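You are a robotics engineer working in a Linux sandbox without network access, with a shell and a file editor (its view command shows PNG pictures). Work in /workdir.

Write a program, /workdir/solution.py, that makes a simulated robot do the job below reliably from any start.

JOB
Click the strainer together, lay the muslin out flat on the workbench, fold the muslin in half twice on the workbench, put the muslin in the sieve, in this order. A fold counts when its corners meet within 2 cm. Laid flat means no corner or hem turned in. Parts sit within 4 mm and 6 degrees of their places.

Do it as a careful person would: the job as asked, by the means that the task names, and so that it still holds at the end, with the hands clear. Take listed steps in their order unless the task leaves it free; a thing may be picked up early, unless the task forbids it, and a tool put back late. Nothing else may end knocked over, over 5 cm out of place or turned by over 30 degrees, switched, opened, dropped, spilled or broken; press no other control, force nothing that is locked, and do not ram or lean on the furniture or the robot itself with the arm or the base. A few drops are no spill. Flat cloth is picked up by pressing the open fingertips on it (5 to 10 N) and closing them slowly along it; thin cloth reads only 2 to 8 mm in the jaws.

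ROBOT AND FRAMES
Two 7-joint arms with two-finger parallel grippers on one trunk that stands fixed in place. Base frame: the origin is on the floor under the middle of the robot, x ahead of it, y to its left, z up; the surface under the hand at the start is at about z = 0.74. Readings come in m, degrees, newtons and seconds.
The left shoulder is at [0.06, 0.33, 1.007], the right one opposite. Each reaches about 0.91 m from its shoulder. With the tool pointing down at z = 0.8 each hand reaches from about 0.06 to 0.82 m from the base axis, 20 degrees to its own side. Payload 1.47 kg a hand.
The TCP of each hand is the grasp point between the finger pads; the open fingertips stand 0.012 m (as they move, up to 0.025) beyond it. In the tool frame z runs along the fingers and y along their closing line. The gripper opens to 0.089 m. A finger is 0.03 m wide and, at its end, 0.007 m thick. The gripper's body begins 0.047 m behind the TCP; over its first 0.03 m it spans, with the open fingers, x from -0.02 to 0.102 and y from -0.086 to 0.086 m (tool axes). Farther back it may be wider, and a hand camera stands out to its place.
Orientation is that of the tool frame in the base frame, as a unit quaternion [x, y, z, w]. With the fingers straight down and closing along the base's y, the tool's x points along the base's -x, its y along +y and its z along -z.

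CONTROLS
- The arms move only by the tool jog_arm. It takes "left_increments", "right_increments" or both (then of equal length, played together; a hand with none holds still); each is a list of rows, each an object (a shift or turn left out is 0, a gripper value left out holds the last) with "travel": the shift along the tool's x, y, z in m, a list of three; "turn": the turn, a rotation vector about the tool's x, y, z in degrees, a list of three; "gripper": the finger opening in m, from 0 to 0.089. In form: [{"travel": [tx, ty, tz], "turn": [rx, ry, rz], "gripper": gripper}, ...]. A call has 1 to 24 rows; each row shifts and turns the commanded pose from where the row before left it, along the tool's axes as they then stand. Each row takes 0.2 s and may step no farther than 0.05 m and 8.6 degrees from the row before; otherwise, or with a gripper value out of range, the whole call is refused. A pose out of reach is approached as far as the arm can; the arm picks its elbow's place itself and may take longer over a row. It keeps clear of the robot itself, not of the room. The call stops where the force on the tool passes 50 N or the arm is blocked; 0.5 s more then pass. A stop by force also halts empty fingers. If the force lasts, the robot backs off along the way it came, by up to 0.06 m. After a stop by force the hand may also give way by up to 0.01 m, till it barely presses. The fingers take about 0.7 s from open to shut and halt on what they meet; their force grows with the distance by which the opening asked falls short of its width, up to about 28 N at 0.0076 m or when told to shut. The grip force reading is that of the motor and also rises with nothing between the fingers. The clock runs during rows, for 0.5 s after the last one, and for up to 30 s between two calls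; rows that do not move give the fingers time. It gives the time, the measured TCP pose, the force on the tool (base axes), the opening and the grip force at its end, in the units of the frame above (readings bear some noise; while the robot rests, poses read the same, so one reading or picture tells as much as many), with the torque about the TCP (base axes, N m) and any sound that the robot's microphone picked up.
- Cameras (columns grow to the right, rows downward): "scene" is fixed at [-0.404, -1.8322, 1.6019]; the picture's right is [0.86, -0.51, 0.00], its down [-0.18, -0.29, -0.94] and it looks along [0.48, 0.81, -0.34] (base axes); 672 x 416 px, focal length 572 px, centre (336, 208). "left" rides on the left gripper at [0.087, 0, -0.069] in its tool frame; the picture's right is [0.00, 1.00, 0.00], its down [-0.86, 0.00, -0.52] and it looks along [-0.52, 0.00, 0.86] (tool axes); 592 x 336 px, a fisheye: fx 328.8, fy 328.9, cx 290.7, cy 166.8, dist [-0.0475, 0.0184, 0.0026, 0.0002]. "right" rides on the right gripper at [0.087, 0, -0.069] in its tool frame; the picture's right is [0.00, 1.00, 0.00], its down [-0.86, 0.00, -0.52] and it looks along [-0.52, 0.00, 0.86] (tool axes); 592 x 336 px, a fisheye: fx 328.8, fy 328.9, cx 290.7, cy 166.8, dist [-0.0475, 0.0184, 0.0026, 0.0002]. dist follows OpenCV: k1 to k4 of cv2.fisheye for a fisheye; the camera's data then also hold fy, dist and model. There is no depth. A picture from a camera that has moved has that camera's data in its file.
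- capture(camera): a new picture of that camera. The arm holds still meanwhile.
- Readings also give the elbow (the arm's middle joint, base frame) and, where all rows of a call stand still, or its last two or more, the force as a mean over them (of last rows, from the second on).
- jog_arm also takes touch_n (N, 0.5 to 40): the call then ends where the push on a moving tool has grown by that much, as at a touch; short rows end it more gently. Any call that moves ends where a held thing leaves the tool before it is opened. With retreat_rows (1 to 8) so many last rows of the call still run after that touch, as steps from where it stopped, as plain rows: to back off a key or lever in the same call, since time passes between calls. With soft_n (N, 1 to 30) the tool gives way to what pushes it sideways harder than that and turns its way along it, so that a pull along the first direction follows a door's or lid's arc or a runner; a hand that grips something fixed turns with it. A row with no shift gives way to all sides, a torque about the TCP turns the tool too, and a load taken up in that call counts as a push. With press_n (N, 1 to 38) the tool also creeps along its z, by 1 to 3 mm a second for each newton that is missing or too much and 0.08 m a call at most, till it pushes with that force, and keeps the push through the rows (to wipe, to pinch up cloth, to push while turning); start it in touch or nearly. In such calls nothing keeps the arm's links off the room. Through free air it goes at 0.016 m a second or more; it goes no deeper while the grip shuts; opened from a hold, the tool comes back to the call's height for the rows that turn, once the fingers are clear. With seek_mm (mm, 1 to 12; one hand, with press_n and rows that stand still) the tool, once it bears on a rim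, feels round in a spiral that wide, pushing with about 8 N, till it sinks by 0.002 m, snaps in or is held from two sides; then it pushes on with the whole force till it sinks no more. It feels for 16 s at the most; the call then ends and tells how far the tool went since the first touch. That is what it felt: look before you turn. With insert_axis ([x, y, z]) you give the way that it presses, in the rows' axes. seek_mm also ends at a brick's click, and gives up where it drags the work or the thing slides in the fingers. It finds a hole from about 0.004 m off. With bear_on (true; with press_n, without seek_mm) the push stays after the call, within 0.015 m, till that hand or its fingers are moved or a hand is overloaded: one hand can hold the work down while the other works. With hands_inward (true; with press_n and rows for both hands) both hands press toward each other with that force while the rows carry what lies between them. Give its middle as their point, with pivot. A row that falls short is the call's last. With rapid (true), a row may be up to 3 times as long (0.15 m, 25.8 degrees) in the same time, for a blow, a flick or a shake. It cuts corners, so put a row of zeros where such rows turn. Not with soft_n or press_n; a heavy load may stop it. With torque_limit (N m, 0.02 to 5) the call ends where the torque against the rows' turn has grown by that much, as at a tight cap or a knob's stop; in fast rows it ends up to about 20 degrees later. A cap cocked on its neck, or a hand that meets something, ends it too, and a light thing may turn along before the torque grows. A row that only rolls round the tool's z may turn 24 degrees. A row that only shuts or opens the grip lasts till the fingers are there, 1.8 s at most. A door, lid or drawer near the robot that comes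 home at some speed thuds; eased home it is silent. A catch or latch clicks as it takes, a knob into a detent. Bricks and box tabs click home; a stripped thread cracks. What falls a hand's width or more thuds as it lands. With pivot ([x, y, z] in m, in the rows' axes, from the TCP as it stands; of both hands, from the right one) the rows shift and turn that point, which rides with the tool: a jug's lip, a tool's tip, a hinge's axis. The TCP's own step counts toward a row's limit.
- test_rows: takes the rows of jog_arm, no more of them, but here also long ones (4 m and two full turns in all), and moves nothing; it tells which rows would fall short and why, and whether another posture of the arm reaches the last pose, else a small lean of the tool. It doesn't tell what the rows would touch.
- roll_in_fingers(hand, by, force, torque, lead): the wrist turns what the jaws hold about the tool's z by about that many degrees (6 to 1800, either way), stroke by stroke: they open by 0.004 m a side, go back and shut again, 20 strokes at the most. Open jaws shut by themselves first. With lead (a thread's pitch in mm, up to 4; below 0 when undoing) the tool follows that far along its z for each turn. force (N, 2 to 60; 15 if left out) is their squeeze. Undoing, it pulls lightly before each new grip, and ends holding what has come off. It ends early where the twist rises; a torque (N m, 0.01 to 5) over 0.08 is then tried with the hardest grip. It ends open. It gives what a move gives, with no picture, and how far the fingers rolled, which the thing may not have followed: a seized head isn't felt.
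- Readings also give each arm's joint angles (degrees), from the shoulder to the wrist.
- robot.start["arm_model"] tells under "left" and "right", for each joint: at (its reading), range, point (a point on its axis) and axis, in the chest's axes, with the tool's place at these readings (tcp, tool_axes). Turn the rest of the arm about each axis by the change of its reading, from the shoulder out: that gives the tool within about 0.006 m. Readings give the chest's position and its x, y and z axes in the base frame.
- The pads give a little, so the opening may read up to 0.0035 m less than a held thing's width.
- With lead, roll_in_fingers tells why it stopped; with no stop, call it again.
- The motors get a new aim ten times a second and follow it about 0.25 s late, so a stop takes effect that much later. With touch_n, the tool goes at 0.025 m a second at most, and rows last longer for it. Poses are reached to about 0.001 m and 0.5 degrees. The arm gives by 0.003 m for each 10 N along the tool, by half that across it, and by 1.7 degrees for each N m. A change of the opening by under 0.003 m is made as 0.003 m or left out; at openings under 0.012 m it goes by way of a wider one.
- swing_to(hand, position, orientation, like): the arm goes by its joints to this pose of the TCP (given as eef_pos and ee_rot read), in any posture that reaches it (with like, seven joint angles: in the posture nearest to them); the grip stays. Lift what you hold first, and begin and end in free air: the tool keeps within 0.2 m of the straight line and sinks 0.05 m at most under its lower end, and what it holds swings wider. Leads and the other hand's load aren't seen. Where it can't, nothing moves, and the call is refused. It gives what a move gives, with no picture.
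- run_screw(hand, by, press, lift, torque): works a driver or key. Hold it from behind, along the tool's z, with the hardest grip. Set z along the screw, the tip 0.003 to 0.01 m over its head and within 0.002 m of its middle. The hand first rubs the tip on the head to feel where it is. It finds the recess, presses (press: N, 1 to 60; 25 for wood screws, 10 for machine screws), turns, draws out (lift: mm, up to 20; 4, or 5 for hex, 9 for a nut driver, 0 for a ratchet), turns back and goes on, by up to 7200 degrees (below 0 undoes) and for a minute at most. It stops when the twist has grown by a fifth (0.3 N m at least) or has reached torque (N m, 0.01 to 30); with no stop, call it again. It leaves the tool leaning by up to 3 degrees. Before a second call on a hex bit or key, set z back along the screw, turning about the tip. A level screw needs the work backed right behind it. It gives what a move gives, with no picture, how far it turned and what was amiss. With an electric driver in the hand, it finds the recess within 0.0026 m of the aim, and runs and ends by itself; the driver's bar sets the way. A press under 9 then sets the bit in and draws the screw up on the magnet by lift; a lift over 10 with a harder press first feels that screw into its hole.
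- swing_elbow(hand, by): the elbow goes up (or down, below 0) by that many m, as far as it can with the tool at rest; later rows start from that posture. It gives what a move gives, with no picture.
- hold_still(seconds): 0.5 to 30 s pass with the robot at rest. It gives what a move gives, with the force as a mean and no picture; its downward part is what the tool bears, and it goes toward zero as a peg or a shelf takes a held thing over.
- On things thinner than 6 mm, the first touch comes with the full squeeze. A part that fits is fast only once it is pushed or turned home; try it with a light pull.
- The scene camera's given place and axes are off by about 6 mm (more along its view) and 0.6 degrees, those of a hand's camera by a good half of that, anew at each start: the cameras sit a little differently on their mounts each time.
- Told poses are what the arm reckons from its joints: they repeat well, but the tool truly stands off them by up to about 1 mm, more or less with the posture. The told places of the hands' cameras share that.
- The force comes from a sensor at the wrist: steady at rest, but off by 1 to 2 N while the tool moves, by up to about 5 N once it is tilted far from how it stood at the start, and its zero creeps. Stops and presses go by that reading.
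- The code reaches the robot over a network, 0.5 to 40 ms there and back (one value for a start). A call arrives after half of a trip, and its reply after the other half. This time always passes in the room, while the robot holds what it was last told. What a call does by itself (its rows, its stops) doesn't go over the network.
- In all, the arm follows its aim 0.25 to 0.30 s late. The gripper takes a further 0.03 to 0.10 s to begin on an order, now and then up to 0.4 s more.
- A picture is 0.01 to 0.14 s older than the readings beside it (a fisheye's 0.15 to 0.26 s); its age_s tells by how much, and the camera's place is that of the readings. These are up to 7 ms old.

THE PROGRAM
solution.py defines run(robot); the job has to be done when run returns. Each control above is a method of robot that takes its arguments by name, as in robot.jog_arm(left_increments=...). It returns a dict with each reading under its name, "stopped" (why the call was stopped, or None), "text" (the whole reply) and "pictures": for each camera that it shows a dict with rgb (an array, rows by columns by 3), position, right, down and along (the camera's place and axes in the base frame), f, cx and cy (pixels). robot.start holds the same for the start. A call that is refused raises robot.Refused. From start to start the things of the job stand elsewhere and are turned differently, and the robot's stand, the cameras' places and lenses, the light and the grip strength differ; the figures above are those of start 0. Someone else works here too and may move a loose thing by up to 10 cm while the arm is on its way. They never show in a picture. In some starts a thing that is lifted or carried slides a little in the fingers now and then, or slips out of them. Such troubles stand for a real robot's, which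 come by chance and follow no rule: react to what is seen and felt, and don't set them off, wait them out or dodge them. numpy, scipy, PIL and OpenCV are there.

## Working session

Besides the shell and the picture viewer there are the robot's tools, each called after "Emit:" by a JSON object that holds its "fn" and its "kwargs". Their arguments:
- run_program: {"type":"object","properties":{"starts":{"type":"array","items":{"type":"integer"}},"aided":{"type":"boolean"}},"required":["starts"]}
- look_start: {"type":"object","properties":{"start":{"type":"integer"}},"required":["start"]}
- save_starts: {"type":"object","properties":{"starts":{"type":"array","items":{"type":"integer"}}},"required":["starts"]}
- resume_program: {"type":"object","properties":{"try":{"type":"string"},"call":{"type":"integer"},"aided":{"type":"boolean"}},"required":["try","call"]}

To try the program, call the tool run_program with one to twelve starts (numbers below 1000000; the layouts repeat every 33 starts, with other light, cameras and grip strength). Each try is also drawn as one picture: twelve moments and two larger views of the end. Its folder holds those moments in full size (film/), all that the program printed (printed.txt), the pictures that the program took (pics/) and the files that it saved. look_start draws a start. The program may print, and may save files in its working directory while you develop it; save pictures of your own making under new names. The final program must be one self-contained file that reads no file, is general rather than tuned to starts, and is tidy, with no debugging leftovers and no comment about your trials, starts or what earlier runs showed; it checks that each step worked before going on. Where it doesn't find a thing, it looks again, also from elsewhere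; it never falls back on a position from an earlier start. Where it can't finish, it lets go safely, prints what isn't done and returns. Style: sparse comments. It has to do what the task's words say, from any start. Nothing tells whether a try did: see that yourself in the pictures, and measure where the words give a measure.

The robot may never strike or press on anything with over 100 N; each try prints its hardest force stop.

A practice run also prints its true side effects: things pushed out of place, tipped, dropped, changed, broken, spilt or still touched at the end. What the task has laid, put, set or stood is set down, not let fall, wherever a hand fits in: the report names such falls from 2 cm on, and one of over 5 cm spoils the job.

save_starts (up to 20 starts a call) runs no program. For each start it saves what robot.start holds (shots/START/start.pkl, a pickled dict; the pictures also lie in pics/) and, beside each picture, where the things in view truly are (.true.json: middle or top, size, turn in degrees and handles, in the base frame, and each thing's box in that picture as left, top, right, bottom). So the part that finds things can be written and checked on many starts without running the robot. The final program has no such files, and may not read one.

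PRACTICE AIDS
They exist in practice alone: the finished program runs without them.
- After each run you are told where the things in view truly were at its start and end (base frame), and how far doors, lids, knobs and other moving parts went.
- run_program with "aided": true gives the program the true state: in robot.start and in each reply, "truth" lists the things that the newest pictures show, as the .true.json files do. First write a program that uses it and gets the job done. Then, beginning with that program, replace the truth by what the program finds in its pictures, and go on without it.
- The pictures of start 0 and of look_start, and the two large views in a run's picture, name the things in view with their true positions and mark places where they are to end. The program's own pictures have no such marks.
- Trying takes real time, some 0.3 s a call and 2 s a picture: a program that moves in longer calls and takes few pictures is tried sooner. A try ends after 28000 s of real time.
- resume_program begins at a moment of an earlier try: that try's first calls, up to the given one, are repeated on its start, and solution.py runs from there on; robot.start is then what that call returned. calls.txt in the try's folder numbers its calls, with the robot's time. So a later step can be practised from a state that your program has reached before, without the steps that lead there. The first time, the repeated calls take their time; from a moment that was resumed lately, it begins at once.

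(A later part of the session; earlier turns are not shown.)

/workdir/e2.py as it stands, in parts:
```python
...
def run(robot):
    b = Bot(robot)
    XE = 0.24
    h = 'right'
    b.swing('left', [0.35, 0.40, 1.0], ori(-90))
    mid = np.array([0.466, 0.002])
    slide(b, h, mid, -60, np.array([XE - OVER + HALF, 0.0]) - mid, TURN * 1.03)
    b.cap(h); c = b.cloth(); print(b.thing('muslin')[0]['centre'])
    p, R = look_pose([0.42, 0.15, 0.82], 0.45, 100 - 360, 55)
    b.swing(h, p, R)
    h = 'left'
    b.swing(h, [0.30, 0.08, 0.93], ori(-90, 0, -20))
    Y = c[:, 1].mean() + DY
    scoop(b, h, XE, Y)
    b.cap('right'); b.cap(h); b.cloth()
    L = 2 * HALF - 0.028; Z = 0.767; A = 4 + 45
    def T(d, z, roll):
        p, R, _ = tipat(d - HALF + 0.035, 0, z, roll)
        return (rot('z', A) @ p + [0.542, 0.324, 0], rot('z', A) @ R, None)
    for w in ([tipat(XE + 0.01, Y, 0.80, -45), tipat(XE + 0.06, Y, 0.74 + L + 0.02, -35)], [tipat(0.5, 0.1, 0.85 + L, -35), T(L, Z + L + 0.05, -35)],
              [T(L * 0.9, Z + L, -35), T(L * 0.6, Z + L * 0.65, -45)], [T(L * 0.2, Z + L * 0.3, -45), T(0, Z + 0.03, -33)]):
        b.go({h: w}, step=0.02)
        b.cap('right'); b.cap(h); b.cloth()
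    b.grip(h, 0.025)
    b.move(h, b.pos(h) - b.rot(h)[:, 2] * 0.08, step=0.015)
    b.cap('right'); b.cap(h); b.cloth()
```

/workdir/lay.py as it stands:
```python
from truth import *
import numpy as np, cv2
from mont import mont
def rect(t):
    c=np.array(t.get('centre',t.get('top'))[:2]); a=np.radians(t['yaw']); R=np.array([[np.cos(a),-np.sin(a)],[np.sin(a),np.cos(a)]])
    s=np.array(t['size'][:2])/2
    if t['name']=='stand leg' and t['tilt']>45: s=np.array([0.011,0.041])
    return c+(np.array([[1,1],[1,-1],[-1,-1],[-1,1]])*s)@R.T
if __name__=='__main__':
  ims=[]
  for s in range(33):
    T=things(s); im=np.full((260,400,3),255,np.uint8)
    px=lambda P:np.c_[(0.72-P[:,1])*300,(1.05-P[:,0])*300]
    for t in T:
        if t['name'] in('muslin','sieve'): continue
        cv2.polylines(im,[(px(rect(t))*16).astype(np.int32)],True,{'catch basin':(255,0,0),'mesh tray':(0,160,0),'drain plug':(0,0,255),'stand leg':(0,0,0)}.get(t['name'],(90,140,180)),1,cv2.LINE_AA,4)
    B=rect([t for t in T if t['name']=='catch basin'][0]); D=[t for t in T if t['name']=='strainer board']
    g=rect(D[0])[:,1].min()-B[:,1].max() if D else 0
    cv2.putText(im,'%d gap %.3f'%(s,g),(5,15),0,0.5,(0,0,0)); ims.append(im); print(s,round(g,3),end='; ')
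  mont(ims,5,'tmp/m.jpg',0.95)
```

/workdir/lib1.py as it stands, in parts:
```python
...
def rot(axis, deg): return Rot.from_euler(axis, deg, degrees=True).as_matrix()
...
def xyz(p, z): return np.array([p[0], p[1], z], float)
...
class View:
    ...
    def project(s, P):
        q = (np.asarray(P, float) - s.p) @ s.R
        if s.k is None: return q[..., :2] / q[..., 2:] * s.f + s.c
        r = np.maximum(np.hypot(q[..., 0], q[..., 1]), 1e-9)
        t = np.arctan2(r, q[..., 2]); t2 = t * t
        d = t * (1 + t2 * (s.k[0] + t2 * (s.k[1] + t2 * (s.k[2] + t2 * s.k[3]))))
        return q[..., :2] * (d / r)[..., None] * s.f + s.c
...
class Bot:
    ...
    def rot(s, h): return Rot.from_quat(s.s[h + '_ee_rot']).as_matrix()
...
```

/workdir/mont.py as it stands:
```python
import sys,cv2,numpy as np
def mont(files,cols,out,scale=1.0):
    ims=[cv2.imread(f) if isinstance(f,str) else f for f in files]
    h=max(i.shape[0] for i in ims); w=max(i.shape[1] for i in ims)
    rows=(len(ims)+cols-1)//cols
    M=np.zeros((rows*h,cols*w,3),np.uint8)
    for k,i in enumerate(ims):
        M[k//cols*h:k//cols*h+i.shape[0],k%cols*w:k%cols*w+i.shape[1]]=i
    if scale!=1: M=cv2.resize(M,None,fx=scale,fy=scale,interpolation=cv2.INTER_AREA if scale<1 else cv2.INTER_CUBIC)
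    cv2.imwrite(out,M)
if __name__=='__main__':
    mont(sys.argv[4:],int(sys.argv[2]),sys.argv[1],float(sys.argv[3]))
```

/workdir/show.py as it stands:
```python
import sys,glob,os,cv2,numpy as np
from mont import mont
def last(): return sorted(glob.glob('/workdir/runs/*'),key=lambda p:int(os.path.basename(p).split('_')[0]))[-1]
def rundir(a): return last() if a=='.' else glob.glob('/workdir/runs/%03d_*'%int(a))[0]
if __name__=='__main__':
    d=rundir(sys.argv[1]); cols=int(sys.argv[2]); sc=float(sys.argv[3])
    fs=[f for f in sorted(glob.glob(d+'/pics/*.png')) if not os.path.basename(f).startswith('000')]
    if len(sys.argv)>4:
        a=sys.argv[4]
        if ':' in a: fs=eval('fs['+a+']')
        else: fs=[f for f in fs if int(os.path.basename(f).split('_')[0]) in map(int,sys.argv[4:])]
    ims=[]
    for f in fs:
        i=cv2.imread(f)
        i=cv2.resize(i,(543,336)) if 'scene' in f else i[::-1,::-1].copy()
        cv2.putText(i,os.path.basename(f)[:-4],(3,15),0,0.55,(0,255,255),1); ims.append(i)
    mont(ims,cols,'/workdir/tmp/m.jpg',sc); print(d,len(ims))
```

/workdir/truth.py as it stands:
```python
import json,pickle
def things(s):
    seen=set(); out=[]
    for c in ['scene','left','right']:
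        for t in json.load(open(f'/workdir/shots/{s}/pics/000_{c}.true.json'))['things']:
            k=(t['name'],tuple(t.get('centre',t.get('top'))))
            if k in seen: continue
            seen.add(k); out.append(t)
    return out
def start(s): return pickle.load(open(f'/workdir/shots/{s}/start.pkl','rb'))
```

Emit:
{"fn": "resume_program", "kwargs": {"try": "023_start7", "call": 143, "aided": true}}

```text
start 7: the program ran to its end; ended at 235 s after 31 calls; force stops 0; side effects: none; picture: runs/026_start7/film.png
truly, at the start (base frame, m): catch basin middle [0.373, -0.278, 0.758], turned -96.0 degrees; mesh tray middle [0.542, 0.324, 0.773], turned -176.0 degrees; drain plug middle [0.372, 0.362, 0.766], turned 169.0 degrees; stand leg middle [0.347, 0.491, 0.79], turned -60.0 degrees; stand leg middle [0.313, 0.399, 0.79], turned -170.0 degrees; stand leg middle [0.281, 0.35, 0.79], turned -53.0 degrees; stand leg middle [0.336, 0.25, 0.79], turned 113.0 degrees; muslin middle [0.611, -0.288, 0.76], its own corners [[0.703, -0.225, 0.741], [0.667, -0.337, 0.741], [0.616, -0.435, 0.761], [0.49, -0.223, 0.759]], 33% lying open; workbench top [0.63, 0.3, 0.74], turned -90.0 degrees; sieve top [0.542, 0.324, 0.767], turned -176.0 degrees; strainer board middle [0.451, 0.353, 0.751], turned -99.0 degrees; strainer leaflet middle [0.808, 0.068, 0.873], turned -90.0 degrees
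truly, at the end (base frame, m): catch basin middle [0.452, -0.351, 0.758], turned -90.0 degrees; mesh tray middle [0.542, 0.324, 0.773], turned -176.0 degrees; drain plug middle [0.372, 0.362, 0.766], turned 169.0 degrees; stand leg middle [0.347, 0.491, 0.79], turned -60.0 degrees; stand leg middle [0.313, 0.399, 0.79], turned -170.0 degrees; stand leg middle [0.281, 0.35, 0.79], turned -53.0 degrees; stand leg middle [0.336, 0.25, 0.79], turned 113.0 degrees; muslin middle [0.536, 0.307, 0.77], its own corners [[0.457, 0.232, 0.777], [0.461, 0.23, 0.768], [0.459, 0.231, 0.768], [0.456, 0.234, 0.78]], 27% lying open; sieve top [0.542, 0.324, 0.767], turned -176.0 degrees; strainer board middle [0.451, 0.353, 0.751], turned -99.0 degrees; strainer leaflet middle [0.808, 0.068, 0.873], turned -90.0 degrees
CLOTH 206.3 [[207, 5, 744], [207, 4, 743], [205, 7, 737], [208, 8, 750]] {'top_z': 0.755, 'lies_open': 0.26} sides [ 1  7 13  7] 0.0396 0.0888
[0.317, 0.0, 0.742]
CLOTH 218.0 [[216, 8, 769], [225, 4, 750], [227, 6, 747], [216, 7, 776]] {'top_z': 0.776, 'lies_open': 0.26} sides [21  4 31  7] 0.0079 0.0888
CLOTH 221.0 [[285, 9, 985], [296, 5, 967], [299, 7, 964], [283, 8, 989]] {'top_z': 0.989, 'lies_open': 0.11} sides [21  5 30  5] 0.0032 0.0888
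CLOTH 228.1 [[604, 402, 1041], [615, 407, 1023], [615, 411, 1020], [604, 400, 1045]] {'top_z': 1.045, 'lies_open': 0.1} sides [22  5 29  4] 0.0032 0.0888
CLOTH 230.3 [[552, 339, 917], [565, 347, 901], [566, 350, 898], [551, 337, 920]] {'top_z': 0.92, 'lies_open': 0.16} sides [22  4 30  4] 0.0032 0.0888
CLOTH 232.7 [[478, 254, 824], [488, 258, 806], [488, 262, 802], [477, 252, 828]] {'top_z': 0.828, 'lies_open': 0.25} sides [21  6 30  5] 0.0032 0.0888
CLOTH 235.4 [[457, 232, 777], [461, 230, 768], [459, 231, 768], [456, 234, 780]] {'top_z': 0.782, 'lies_open': 0.27} sides [10  2 13  4] 0.0252 0.0888
```

```bash
cd /workdir; python3 show.py . 4 0.75;  grep '!!' runs/026*/log.txt; tail -3 runs/026*/calls.txt
```

```text
/workdir/runs/026_start7 13
   !! ["stopped in row 8 (right hand): the force on the tool changed by as much as was asked; the commanded pose now lies on the row's line, as far along as the tool got"]
172 235.4 s jog_arm
173 235.5 s capture
174 235.5 s capture
```

View /workdir/tmp/m.jpg

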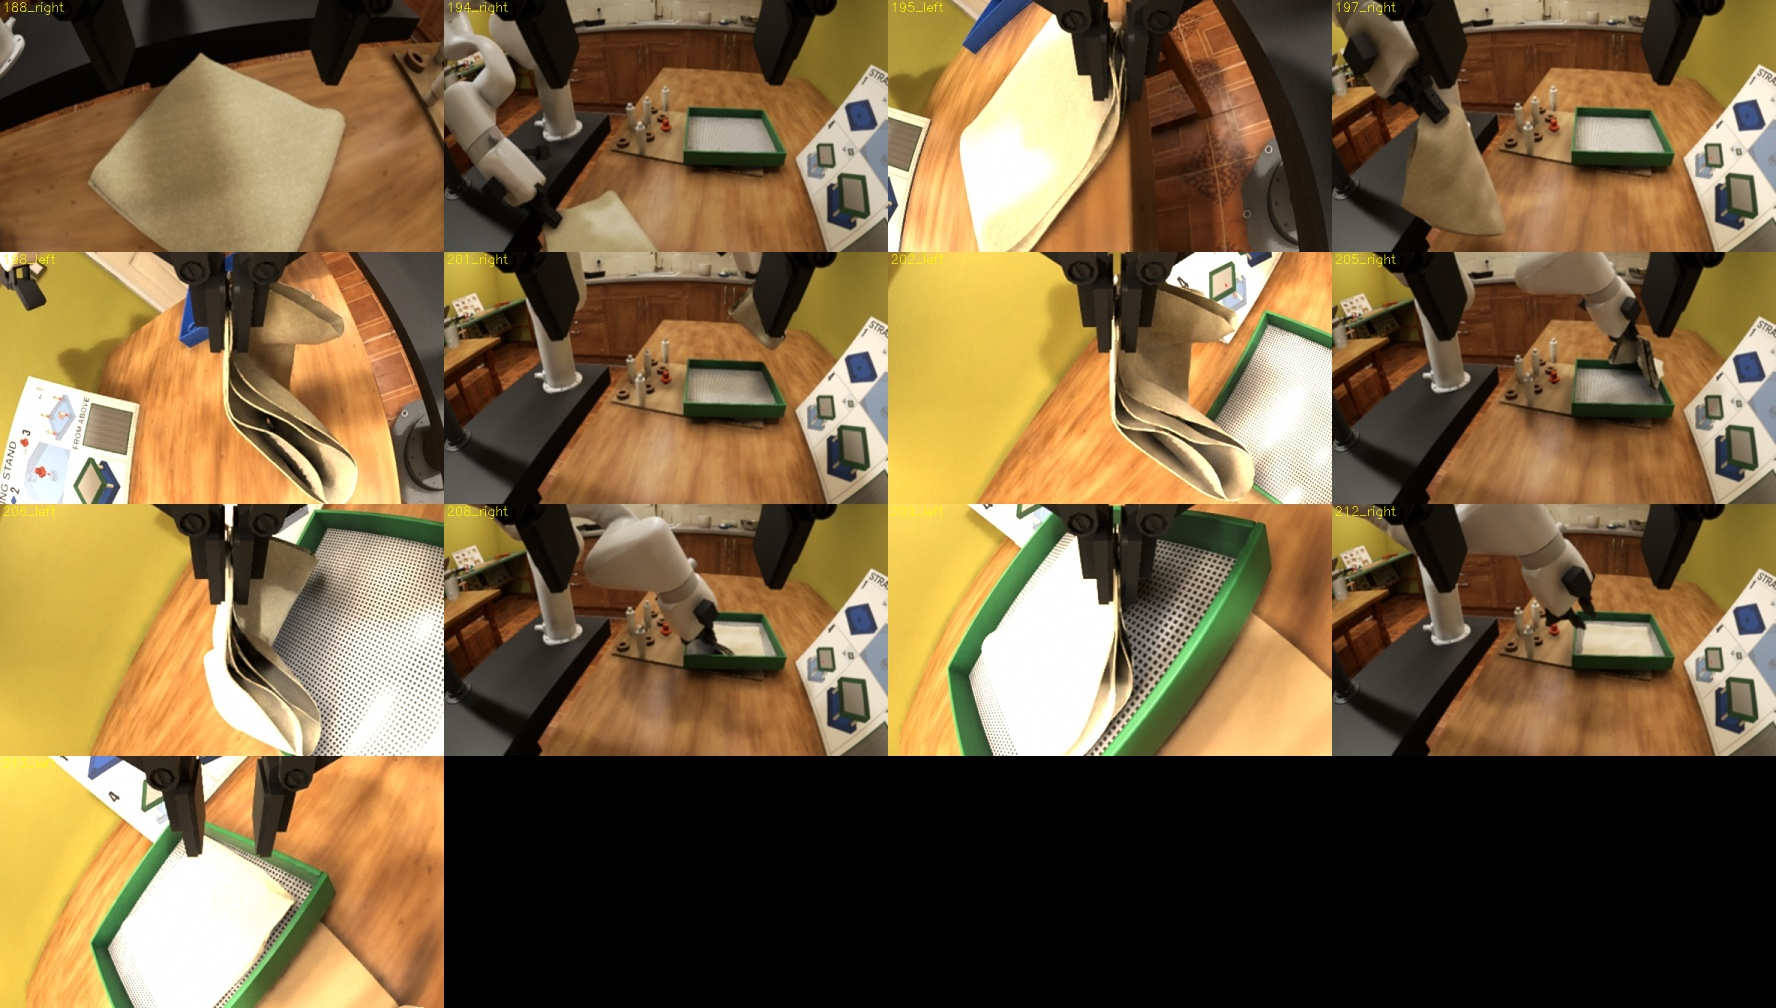

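```bash
cd /workdir; sed -i 's/^TURN = .*/TURN = -90; HALF = 0.083; OVER = 0.024; DY = -0.06/; s/A = 4 + 45/A = 4/; s/L = 2 \* HALF - 0.028/L = 2 * HALF - 0.02/; s/tipat(d - HALF + 0.035, 0, z, roll)/tipat(d - HALF + 0.03, 0.015, z, roll)/; s/T(0, Z + 0.03, -33)/T(0, Z + 0.015, -33)/' e2.py
cat lib1.py e2.py > solution.py
```

```text
(no output)
```

Emit:
{"fn": "resume_program", "kwargs": {"try": "023_start7", "call": 143, "aided": true}}

```text
start 7: the program crashed; ended at 212 s after 11 calls; force stops 0; side effects: none; picture: runs/027_start7/film.png
truly, at the start (base frame, m): catch basin middle [0.373, -0.278, 0.758], turned -96.0 degrees; mesh tray middle [0.542, 0.324, 0.773], turned -176.0 degrees; drain plug middle [0.372, 0.362, 0.766], turned 169.0 degrees; stand leg middle [0.347, 0.491, 0.79], turned -60.0 degrees; stand leg middle [0.313, 0.399, 0.79], turned -170.0 degrees; stand leg middle [0.281, 0.35, 0.79], turned -53.0 degrees; stand leg middle [0.336, 0.25, 0.79], turned 113.0 degrees; muslin middle [0.611, -0.288, 0.76], its own corners [[0.703, -0.225, 0.741], [0.667, -0.337, 0.741], [0.616, -0.435, 0.761], [0.49, -0.223, 0.759]], 33% lying open; workbench top [0.63, 0.3, 0.74], turned -90.0 degrees; sieve top [0.542, 0.324, 0.767], turned -176.0 degrees; strainer board middle [0.451, 0.353, 0.751], turned -99.0 degrees; strainer leaflet middle [0.808, 0.068, 0.873], turned -90.0 degrees
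truly, at the end (base frame, m): catch basin middle [0.452, -0.351, 0.758], turned -90.0 degrees; mesh tray middle [0.542, 0.324, 0.773], turned -176.0 degrees; drain plug middle [0.372, 0.362, 0.766], turned 169.0 degrees; stand leg middle [0.347, 0.491, 0.79], turned -60.0 degrees; stand leg middle [0.313, 0.399, 0.79], turned -170.0 degrees; stand leg middle [0.281, 0.35, 0.79], turned -53.0 degrees; stand leg middle [0.336, 0.25, 0.79], turned 113.0 degrees; muslin middle [0.3, -0.002, 0.742], its own corners [[0.215, -0.073, 0.745], [0.216, -0.074, 0.744], [0.213, -0.073, 0.74], [0.215, -0.071, 0.749]], 26% lying open; sieve top [0.542, 0.324, 0.767], turned -176.0 degrees; strainer leaflet middle [0.808, 0.068, 0.873], turned -90.0 degrees
CLOTH 203.4 [[215, -73, 745], [216, -74, 744], [213, -73, 740], [215, -71, 749]] {'top_z': 0.754, 'lies_open': 0.26} sides [2 5 9 4] 0.0396 0.0888
[0.3, -0.002, 0.742]
Traceback (most recent call last):
  File "solution.py", line 220, in run
    scoop(b, h, XE, Y)
    ~~~~~^^^^^^^^^^^^^
  File "solution.py", line 203, in scoop
    b.play({h: [low(XE - 0.004, z, W) for z in np.linspace(0.712, 0.745, 7)] + [low(XE - 0.004, 0.745, g) for g in np.linspace(W, 0.0, 12)]})
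    ~~~~~~^^^^^^^^^^^^^^^^^^^^^^^^^^^^^^^^^^^^^^^^^^^^^^^^^^^^^^^^^^^^^^^^^^^^^^^^^^^^^^^^^^^^^^^^^^^^^^^^^^^^^^^^^^^^^^^^^^^^^^^^^^^^^^^^^^^
  File "solution.py", line 121, in play
    s.take(s.r.jog_arm(**{h + '_increments': r[i:i + 24] for h, r in rows.items()}, **k))
           ~~~~~~~~~~~^^^^^^^^^^^^^^^^^^^^^^^^^^^^^^^^^^^^^^^^^^^^^^^^^^^^^^^^^^^^^^^^^^
Refused: row 1 steps farther than a row can; nothing moved
```

```bash
cd /workdir; python3 show.py . 4 0.7 1:;  grep '!!' runs/027*/log.txt; tail -3 runs/027*/calls.txt
```

```text
   !! ["stopped in row 8 (right hand): the force on the tool changed by as much as was asked; the commanded pose now lies on the row's line, as far along as the tool got"]
   !! ["left hand out of reach, approached as far as the arm can: row 16 (row 16: the arm would meet the robot's body; short by 0.019 m and 0.0 degrees)"]
151 206.1 s swing_to
152 208.4 s swing_to
153 212.2 s jog_armTraceback (most recent call last):
  File "/workdir/show.py", line 17, in <module>
    mont(ims,cols,'/workdir/tmp/m.jpg',sc); print(d,len(ims))
    ~~~~^^^^^^^^^^^^^^^^^^^^^^^^^^^^^^^^^^
  File "/workdir/mont.py", line 4, in mont
    h=max(i.shape[0] for i in ims); w=max(i.shape[1] for i in ims)
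ValueError: max() iterable argument is empty
```

View /workdir/tmp/m.jpg

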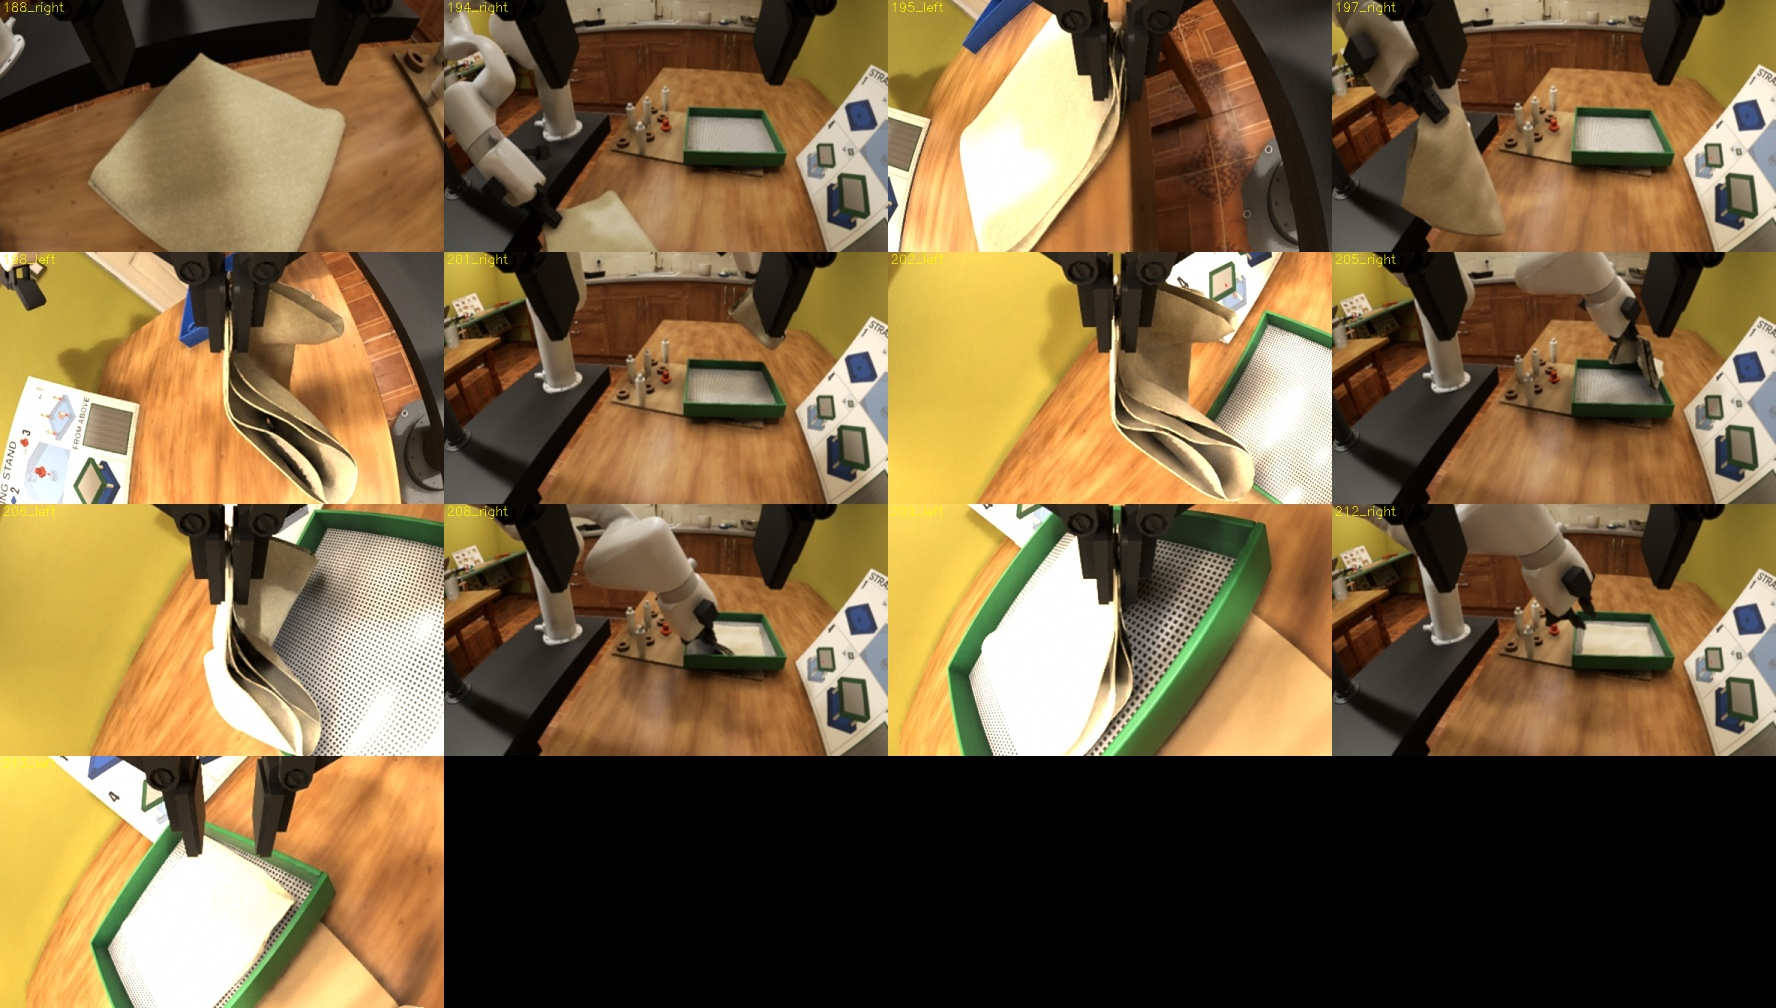

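```bash
cd /workdir; sed -i 's/DY = -0.06/DY = 0.06/; s/0.03, 0.015, z/0.03, -0.015, z/' e2.py
cat lib1.py e2.py > solution.py
```

```text
(no output)
```

Emit:
{"fn": "resume_program", "kwargs": {"try": "023_start7", "call": 143, "aided": true}}

```text
start 7: the program ran to its end; ended at 233 s after 30 calls; force stops 0; side effects: none; picture: runs/028_start7/film.png
truly, at the start (base frame, m): catch basin middle [0.373, -0.278, 0.758], turned -96.0 degrees; mesh tray middle [0.542, 0.324, 0.773], turned -176.0 degrees; drain plug middle [0.372, 0.362, 0.766], turned 169.0 degrees; stand leg middle [0.347, 0.491, 0.79], turned -60.0 degrees; stand leg middle [0.313, 0.399, 0.79], turned -170.0 degrees; stand leg middle [0.281, 0.35, 0.79], turned -53.0 degrees; stand leg middle [0.336, 0.25, 0.79], turned 113.0 degrees; muslin middle [0.611, -0.288, 0.76], its own corners [[0.703, -0.225, 0.741], [0.667, -0.337, 0.741], [0.616, -0.435, 0.761], [0.49, -0.223, 0.759]], 33% lying open; workbench top [0.63, 0.3, 0.74], turned -90.0 degrees; sieve top [0.542, 0.324, 0.767], turned -176.0 degrees; strainer board middle [0.451, 0.353, 0.751], turned -99.0 degrees; strainer leaflet middle [0.808, 0.068, 0.873], turned -90.0 degrees
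truly, at the end (base frame, m): catch basin middle [0.452, -0.351, 0.758], turned -90.0 degrees; mesh tray middle [0.542, 0.324, 0.773], turned -176.0 degrees; drain plug middle [0.372, 0.362, 0.766], turned 169.0 degrees; stand leg middle [0.347, 0.491, 0.79], turned -60.0 degrees; stand leg middle [0.313, 0.399, 0.79], turned -170.0 degrees; stand leg middle [0.281, 0.35, 0.79], turned -53.0 degrees; stand leg middle [0.336, 0.25, 0.79], turned 113.0 degrees; muslin middle [0.543, 0.321, 0.773], its own corners [[0.467, 0.244, 0.777], [0.469, 0.243, 0.775], [0.455, 0.281, 0.77], [0.465, 0.246, 0.784]], 25% lying open; sieve top [0.542, 0.324, 0.767], turned -176.0 degrees; strainer board middle [0.451, 0.353, 0.751], turned -99.0 degrees; strainer leaflet middle [0.808, 0.068, 0.873], turned -90.0 degrees
CLOTH 203.4 [[215, -73, 745], [216, -74, 744], [213, -73, 740], [215, -71, 749]] {'top_z': 0.754, 'lies_open': 0.26} sides [2 5 9 4] 0.0396 0.0888
[0.3, -0.002, 0.742]
CLOTH 216.4 [[216, -72, 757], [216, -74, 754], [209, -72, 749], [219, -70, 763]] {'top_z': 0.763, 'lies_open': 0.25} sides [ 4  9 17  7] 0.0048 0.0888
CLOTH 219.0 [[293, -73, 928], [284, -71, 917], [276, -67, 920], [301, -67, 937]] {'top_z': 0.937, 'lies_open': 0.1} sides [14  9 30 13] 0.0032 0.0888
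CLOTH 225.8 [[627, 255, 981], [618, 255, 970], [610, 259, 972], [634, 261, 990]] {'top_z': 0.99, 'lies_open': 0.09} sides [14  9 30 13] 0.0032 0.0888
CLOTH 228.5 [[560, 253, 871], [551, 261, 856], [538, 278, 858], [567, 254, 883]] {'top_z': 0.883, 'lies_open': 0.19} sides [19 21 45 14] 0.0032 0.0888
CLOTH 230.3 [[482, 242, 798], [480, 242, 793], [459, 286, 780], [489, 248, 809]] {'top_z': 0.809, 'lies_open': 0.24} sides [ 5 50 56 14] 0.0032 0.0888
CLOTH 233.4 [[467, 244, 777], [469, 243, 775], [455, 281, 770], [465, 246, 784]] {'top_z': 0.789, 'lies_open': 0.25} sides [ 3 41 39  8] 0.0252 0.0888
```

```bash
cd /workdir; python3 show.py . 4 0.7 1:;  grep '!!' runs/028*/log.txt; tail -3 runs/028*/calls.txt
```

```text
/workdir/runs/028_start7 12
   !! ["stopped in row 8 (right hand): the force on the tool changed by as much as was asked; the commanded pose now lies on the row's line, as far along as the tool got"]
171 233.4 s jog_arm
172 233.4 s capture
173 233.4 s capture
```

```bash
cd /workdir; cat > t1.py <<'EOF'
from lib1 import *
import json
from mont import mont
def load(f):
    d=json.load(open(f+'.json')); d['rgb']=cv2.imread(f+'.png')[...,::-1].copy(); return View(d)
if __name__=='__main__':
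  print(json.load(open('runs/003_start1/pics/014_right.json')))
  ims=[]
  for n,z in (('009',0.764),('014',0.764),('016',0.764),('014',0.754),('016',0.754),('009',0.754)):
    v=load('runs/003_start1/pics/%s_right'%n)
    c=np.array([0.469,-0.304]); a=np.arange(-0.125,0.125,0.0004)
    U,V=np.meshgrid(-a,-a,indexing='ij'); P=np.dstack([U,V,0*U])@rot('z',-6).T+xyz(c,z)
    uv=v.project(P).astype(np.float32); o=cv2.remap(v.rgb,uv[...,0],uv[...,1],cv2.INTER_CUBIC)[...,::-1].copy()
    o=np.clip(o*1.6,0,255).astype(np.uint8)
    for k in (-0.11,-0.085,0,0.085,0.11):
        i=int(round((0.125-k)/0.0004)); o[i,::4]=255; o[::4,i]=255
    ims.append(o)
  mont(ims,3,'tmp/m.jpg')
EOF
python3 t1.py
```

```text
{'position': [0.3826, -0.3009, 0.8985], 'right': [-0.0026, 1.0, -0.0034], 'down': [0.855, 0.0041, 0.5185], 'along': [0.5185, -0.0016, -0.855], 'f': 328.8, 'cx': 290.7, 'cy': 166.8, 'fy': 328.9, 'dist': [-0.0475, 0.0184, 0.0026, 0.0002], 'model': 'fisheye', 'age_s': 0.217}
```

View /workdir/tmp/m.jpg

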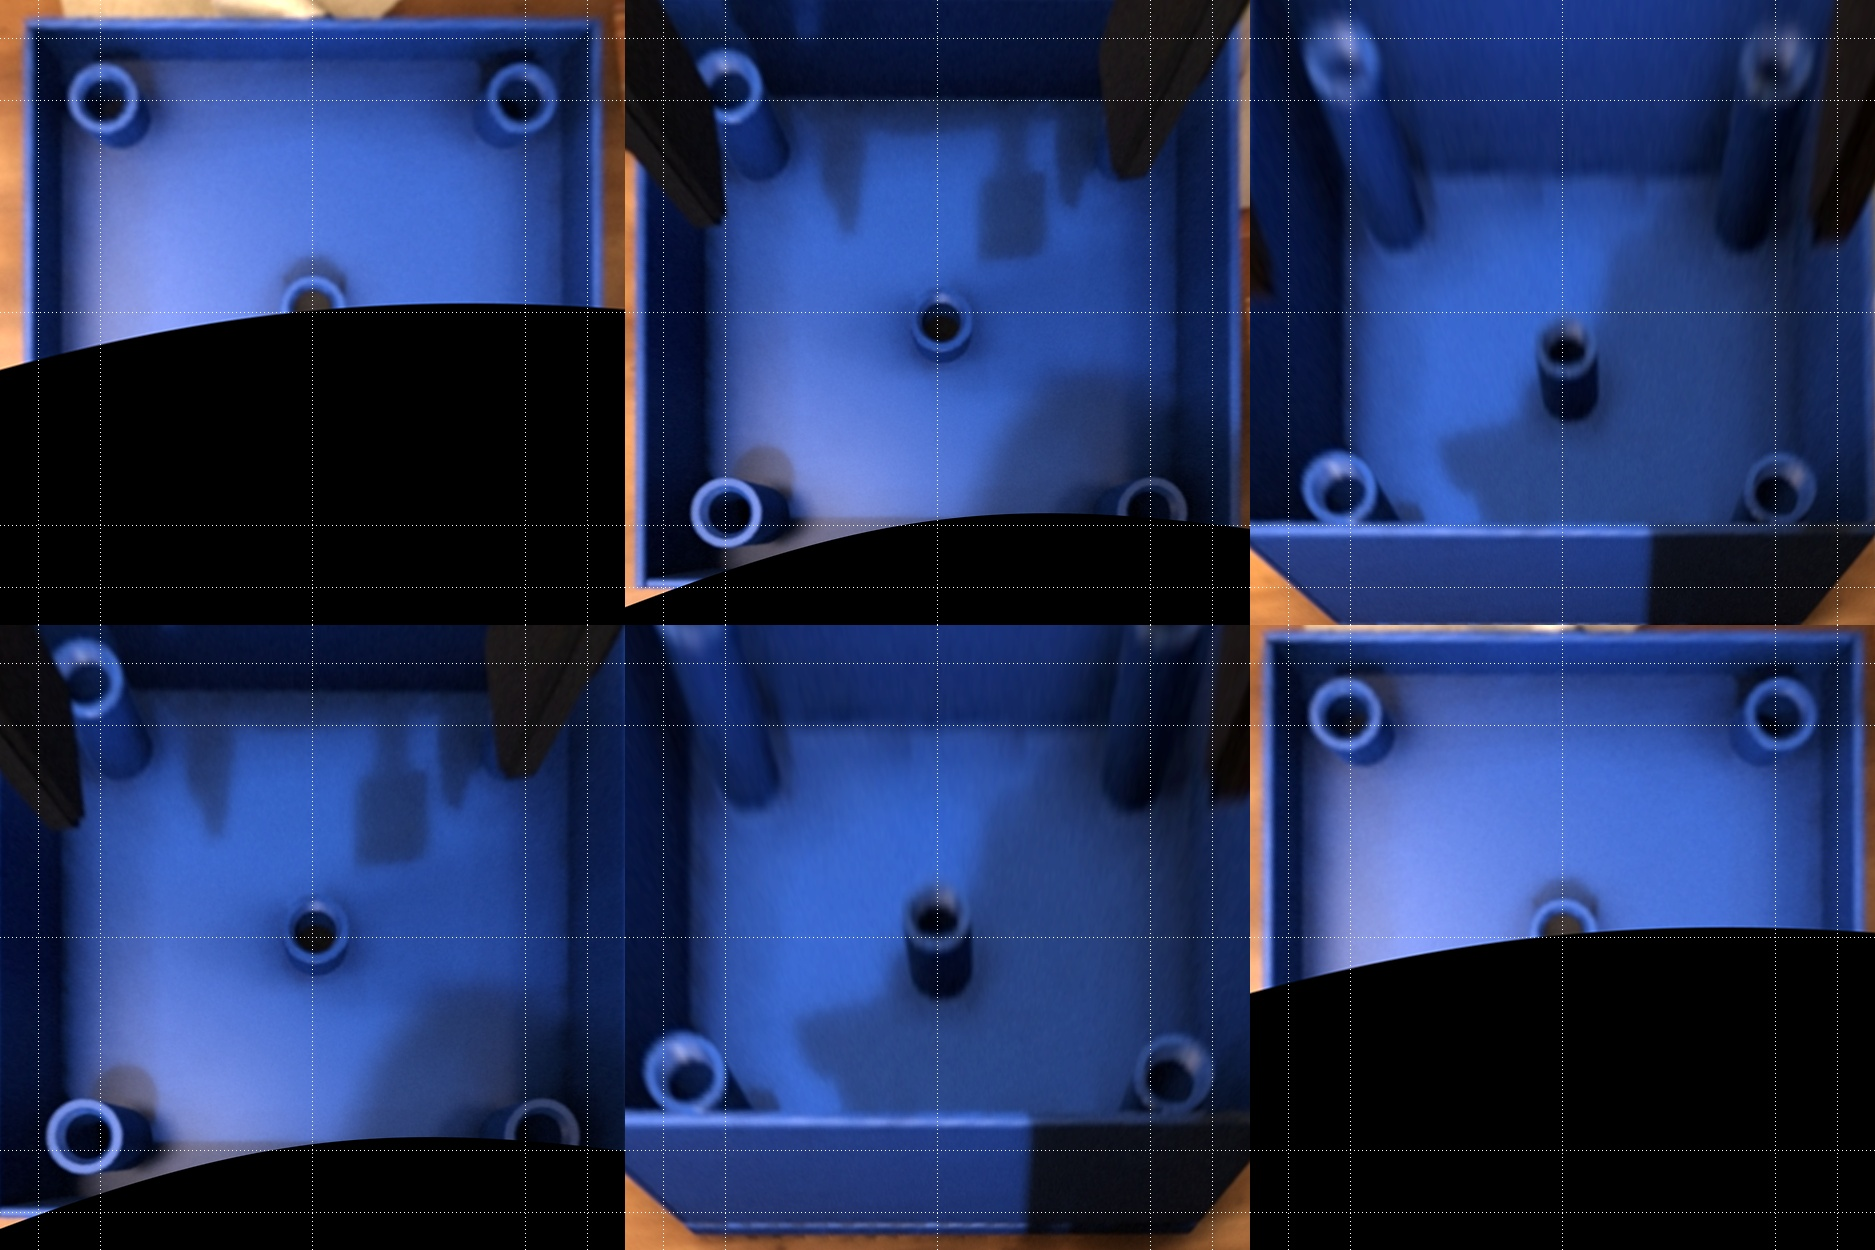

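```bash
cd /workdir; python3 -c "
import truth,numpy as np
from lay import rect
for s in range(33):
    T=truth.things(s)
    g=lambda n:[t for t in T if t['name']==n]
    m=g('muslin')[0]['centre']; xe=round(m[0]+0.02-0.39,2); yr=round(m[1]+0.587-0.74,2)
    P=[t for t in T if t['name'] in('stand leg','drain plug')]
    D=g('strainer board'); tr=g('mesh tray')
    print(s,'xe',xe,'yr',yr,'basin',g('catch basin')[0]['centre'][:2],'boardmin',rect(D[0]).min(0).round(3) if D else None,'tray',[(t['centre'][:2],t['yaw']%90,t['tilt'],rect(t)[:,1].min().round(3).item()) for t in tr],'parts',[(t['centre'][0],t['centre'][1])+((t['tilt'],) if t['tilt'] else ()) for t in sorted(P,key=lambda t:t['centre'][1])])
"; python3 lay.py >/dev/null
```

```text
0 xe 0.39 yr -0.44 basin [0.508, -0.246] boardmin [0.448 0.253] tray [([0.729, 0.434], 87.0, 0, 0.316)] parts [(0.752, 0.26), (0.534, 0.292), (0.561, 0.403), (0.418, 0.408), (0.52, 0.482)]
1 xe 0.34 yr -0.44 basin [0.469, -0.304] boardmin [0.373 0.23 ] tray [([0.634, 0.439], 64.0, 0, 0.289)] parts [(0.47, 0.183, 90), (0.527, 0.235), (0.361, 0.265), (0.445, 0.366), (0.452, 0.494)]
2 xe 0.39 yr -0.34 basin [0.52, -0.145] boardmin [0.444 0.319] tray [([0.713, 0.388], 89.0, 3, 0.274)] parts [(0.411, 0.384), (0.571, 0.46), (0.631, 0.539), (0.542, 0.548), (0.398, 0.591, 90)]
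3 xe 0.34 yr -0.44 basin [0.479, -0.273] boardmin [0.385 0.215] tray [([0.652, 0.402], 78.0, 0, 0.269)] parts [(0.359, 0.22), (0.51, 0.236), (0.355, 0.357), (0.357, 0.439, 90), (0.457, 0.464)]
4 xe 0.39 yr -0.49 basin [0.531, -0.37] boardmin None tray [([0.63, 0.178], 0.0, 3, 0.066)] parts [(0.464, 0.242), (0.683, 0.32), (0.408, 0.336), (0.639, 0.405), (0.464, 0.476, 90)]
5 xe 0.34 yr -0.49 basin [0.466, -0.306] boardmin [0.396 0.178] tray [([0.662, 0.263], 0.0, 0, 0.151)] parts [(0.392, 0.119, 90), (0.513, 0.135, 90), (0.41, 0.242), (0.455, 0.305), (0.457, 0.444)]
6 xe 0.34 yr -0.39 basin [0.468, -0.26] boardmin [0.393 0.292] tray [([0.627, 0.537], 49.0, 0, 0.379)] parts [(0.496, 0.25, 90), (0.567, 0.266), (0.397, 0.38), (0.4, 0.485), (0.421, 0.587, 90)]
7 xe 0.24 yr -0.44 basin [0.373, -0.278] boardmin [0.251 0.201] tray [([0.542, 0.324], 4.0, 0, 0.204)] parts [(0.336, 0.25), (0.281, 0.35), (0.372, 0.362), (0.313, 0.399), (0.347, 0.491)]
8 xe 0.29 yr -0.44 basin [0.418, -0.318] boardmin [0.34  0.245] tray [([0.597, 0.481], 11.0, 3, 0.35)] parts [(0.373, 0.299), (0.434, 0.355), (0.315, 0.401), (0.413, 0.404), (0.426, 0.482)]
9 xe 0.24 yr -0.44 basin [0.369, -0.296] boardmin [0.272 0.23 ] tray [([0.507, 0.458], 80.0, 3, 0.328)] parts [(0.399, 0.246), (0.388, 0.289), (0.471, 0.292), (0.298, 0.296), (0.324, 0.494)]
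10 xe 0.24 yr -0.44 basin [0.373, -0.298] boardmin [0.258 0.216] tray [([0.533, 0.383], 69.0, 0, 0.238)] parts [(0.355, 0.246), (0.353, 0.32), (0.326, 0.369), (0.266, 0.467), (0.341, 0.471)]
11 xe 0.29 yr -0.39 basin [0.412, -0.186] boardmin [0.322 0.28 ] tray [([0.575, 0.268], 52.0, 3, 0.111)] parts [(0.379, 0.3), (0.371, 0.354), (0.526, 0.457), (0.53, 0.513), (0.314, 0.524)]
12 xe 0.29 yr -0.39 basin [0.419, -0.261] boardmin [0.322 0.28 ] tray [([0.564, 0.269], 81.0, 3, 0.141)] parts [(0.293, 0.352, 113), (0.375, 0.43), (0.425, 0.453), (0.473, 0.457), (0.373, 0.542)]
13 xe 0.29 yr -0.44 basin [0.426, -0.24] boardmin [0.35  0.223] tray [([0.599, 0.33], 10.0, 0, 0.2)] parts [(0.326, 0.191, 90), (0.304, 0.232), (0.32, 0.284), (0.378, 0.392), (0.408, 0.446)]
14 xe 0.29 yr -0.39 basin [0.421, -0.212] boardmin [0.35  0.178] tray [([0.606, 0.398], 1.0, 3, 0.284)] parts [(0.408, 0.288), (0.313, 0.318), (0.375, 0.339), (0.36, 0.469, 90), (0.409, 0.518, 90)]
15 xe 0.29 yr -0.54 basin [0.417, -0.297] boardmin [0.322 0.13 ] tray [([0.601, 0.312], 7.0, 0, 0.187)] parts [(0.355, 0.115), (0.41, 0.252), (0.339, 0.306), (0.413, 0.332), (0.423, 0.393)]
16 xe 0.29 yr -0.34 basin [0.408, -0.144] boardmin [0.334 0.341] tray [([0.605, 0.517], 87.0, 0, 0.399)] parts [(0.569, 0.345), (0.429, 0.354), (0.341, 0.524), (0.404, 0.567), (0.322, 0.587)]
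17 xe 0.34 yr -0.44 basin [0.466, -0.293] boardmin [0.383 0.253] tray [([0.694, 0.44], 88.0, 2, 0.324)] parts [(0.458, 0.222), (0.359, 0.247), (0.462, 0.378), (0.394, 0.463), (0.49, 0.463, 90)]
18 xe 0.39 yr -0.49 basin [0.517, -0.324] boardmin [0.428 0.184] tray [([0.683, 0.333], 6.0, 0, 0.21)] parts [(0.588, 0.066), (0.4, 0.287, 90), (0.518, 0.294), (0.533, 0.351), (0.46, 0.353)]
19 xe 0.34 yr -0.49 basin [0.48, -0.321] boardmin [0.373 0.188] tray [([0.645, 0.272], 82.0, 0, 0.146)] parts [(0.442, 0.167), (0.4, 0.255), (0.453, 0.331), (0.361, 0.417), (0.444, 0.417)]
20 xe 0.39 yr -0.49 basin [0.528, -0.315] boardmin None tray [([0.685, 0.409], 16.0, 3, 0.27)] parts [(0.537, 0.164, 113), (0.616, 0.232), (0.405, 0.278, 90), (0.414, 0.329), (0.523, 0.433)]
21 xe 0.39 yr -0.49 basin [0.515, -0.327] boardmin None tray [([0.694, 0.223], 18.0, 3, 0.082)] parts [(0.409, 0.174), (0.498, 0.195), (0.67, 0.396), (0.608, 0.429), (0.531, 0.442)]
22 xe 0.29 yr -0.49 basin [0.416, -0.291] boardmin [0.331 0.194] tray [([0.627, 0.402], 9.0, 0, 0.274)] parts [(0.418, 0.211), (0.506, 0.225), (0.589, 0.253), (0.309, 0.288, 90), (0.321, 0.44)]
23 xe 0.39 yr -0.44 basin [0.529, -0.255] boardmin [0.399 0.217] tray [([0.685, 0.281], 74.0, 3, 0.142)] parts [(0.418, 0.319), (0.498, 0.384), (0.428, 0.416), (0.523, 0.44), (0.512, 0.483)]
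24 xe 0.29 yr -0.39 basin [0.42, -0.212] boardmin [0.338 0.25 ] tray [([0.594, 0.471], 72.0, 3, 0.33)] parts [(0.419, 0.272), (0.315, 0.28), (0.351, 0.318), (0.314, 0.453), (0.412, 0.48)]
25 xe 0.29 yr -0.44 basin [0.414, -0.268] boardmin [0.299 0.236] tray [([0.576, 0.431], 15.0, 0, 0.294)] parts [(0.489, 0.207, 90), (0.33, 0.216), (0.431, 0.248), (0.348, 0.319), (0.386, 0.344)]
26 xe 0.34 yr -0.39 basin [0.478, -0.178] boardmin [0.386 0.287] tray [([0.662, 0.482], 83.0, 0, 0.357)] parts [(0.503, 0.322), (0.363, 0.382), (0.495, 0.415), (0.41, 0.462), (0.365, 0.544)]
27 xe 0.29 yr -0.44 basin [0.425, -0.272] boardmin [0.345 0.244] tray [([0.6, 0.398], 7.0, 0, 0.273)] parts [(0.311, 0.246), (0.465, 0.285), (0.406, 0.396), (0.453, 0.425), (0.392, 0.494)]
28 xe 0.29 yr -0.44 basin [0.424, -0.279] boardmin [0.338 0.202] tray [([0.597, 0.301], 12.0, 0, 0.168)] parts [(0.45, 0.263), (0.392, 0.296), (0.306, 0.343), (0.296, 0.378, 90), (0.432, 0.45)]
29 xe 0.24 yr -0.44 basin [0.38, -0.236] boardmin [0.275 0.219] tray [([0.536, 0.461], 14.0, 3, 0.325)] parts [(0.27, 0.268, 90), (0.357, 0.303), (0.597, 0.32), (0.281, 0.359, 52), (0.352, 0.366)]
30 xe 0.39 yr -0.49 basin [0.51, -0.344] boardmin [0.422 0.214] tray [([0.676, 0.386], 72.0, 0, 0.245)] parts [(0.44, 0.171), (0.446, 0.284), (0.508, 0.315), (0.467, 0.383), (0.5, 0.435)]
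31 xe 0.29 yr -0.44 basin [0.418, -0.245] boardmin [0.333 0.24 ] tray [([0.638, 0.43], 87.0, 2, 0.312)] parts [(0.309, 0.233), (0.514, 0.266), (0.469, 0.276), (0.355, 0.325), (0.479, 0.458)]
32 xe 0.24 yr -0.34 basin [0.366, -0.158] boardmin None tray [([0.55, 0.393], 75.0, 3, 0.256)] parts [(0.348, 0.324), (0.319, 0.398), (0.347, 0.444), (0.298, 0.494), (0.271, 0.593)]
```

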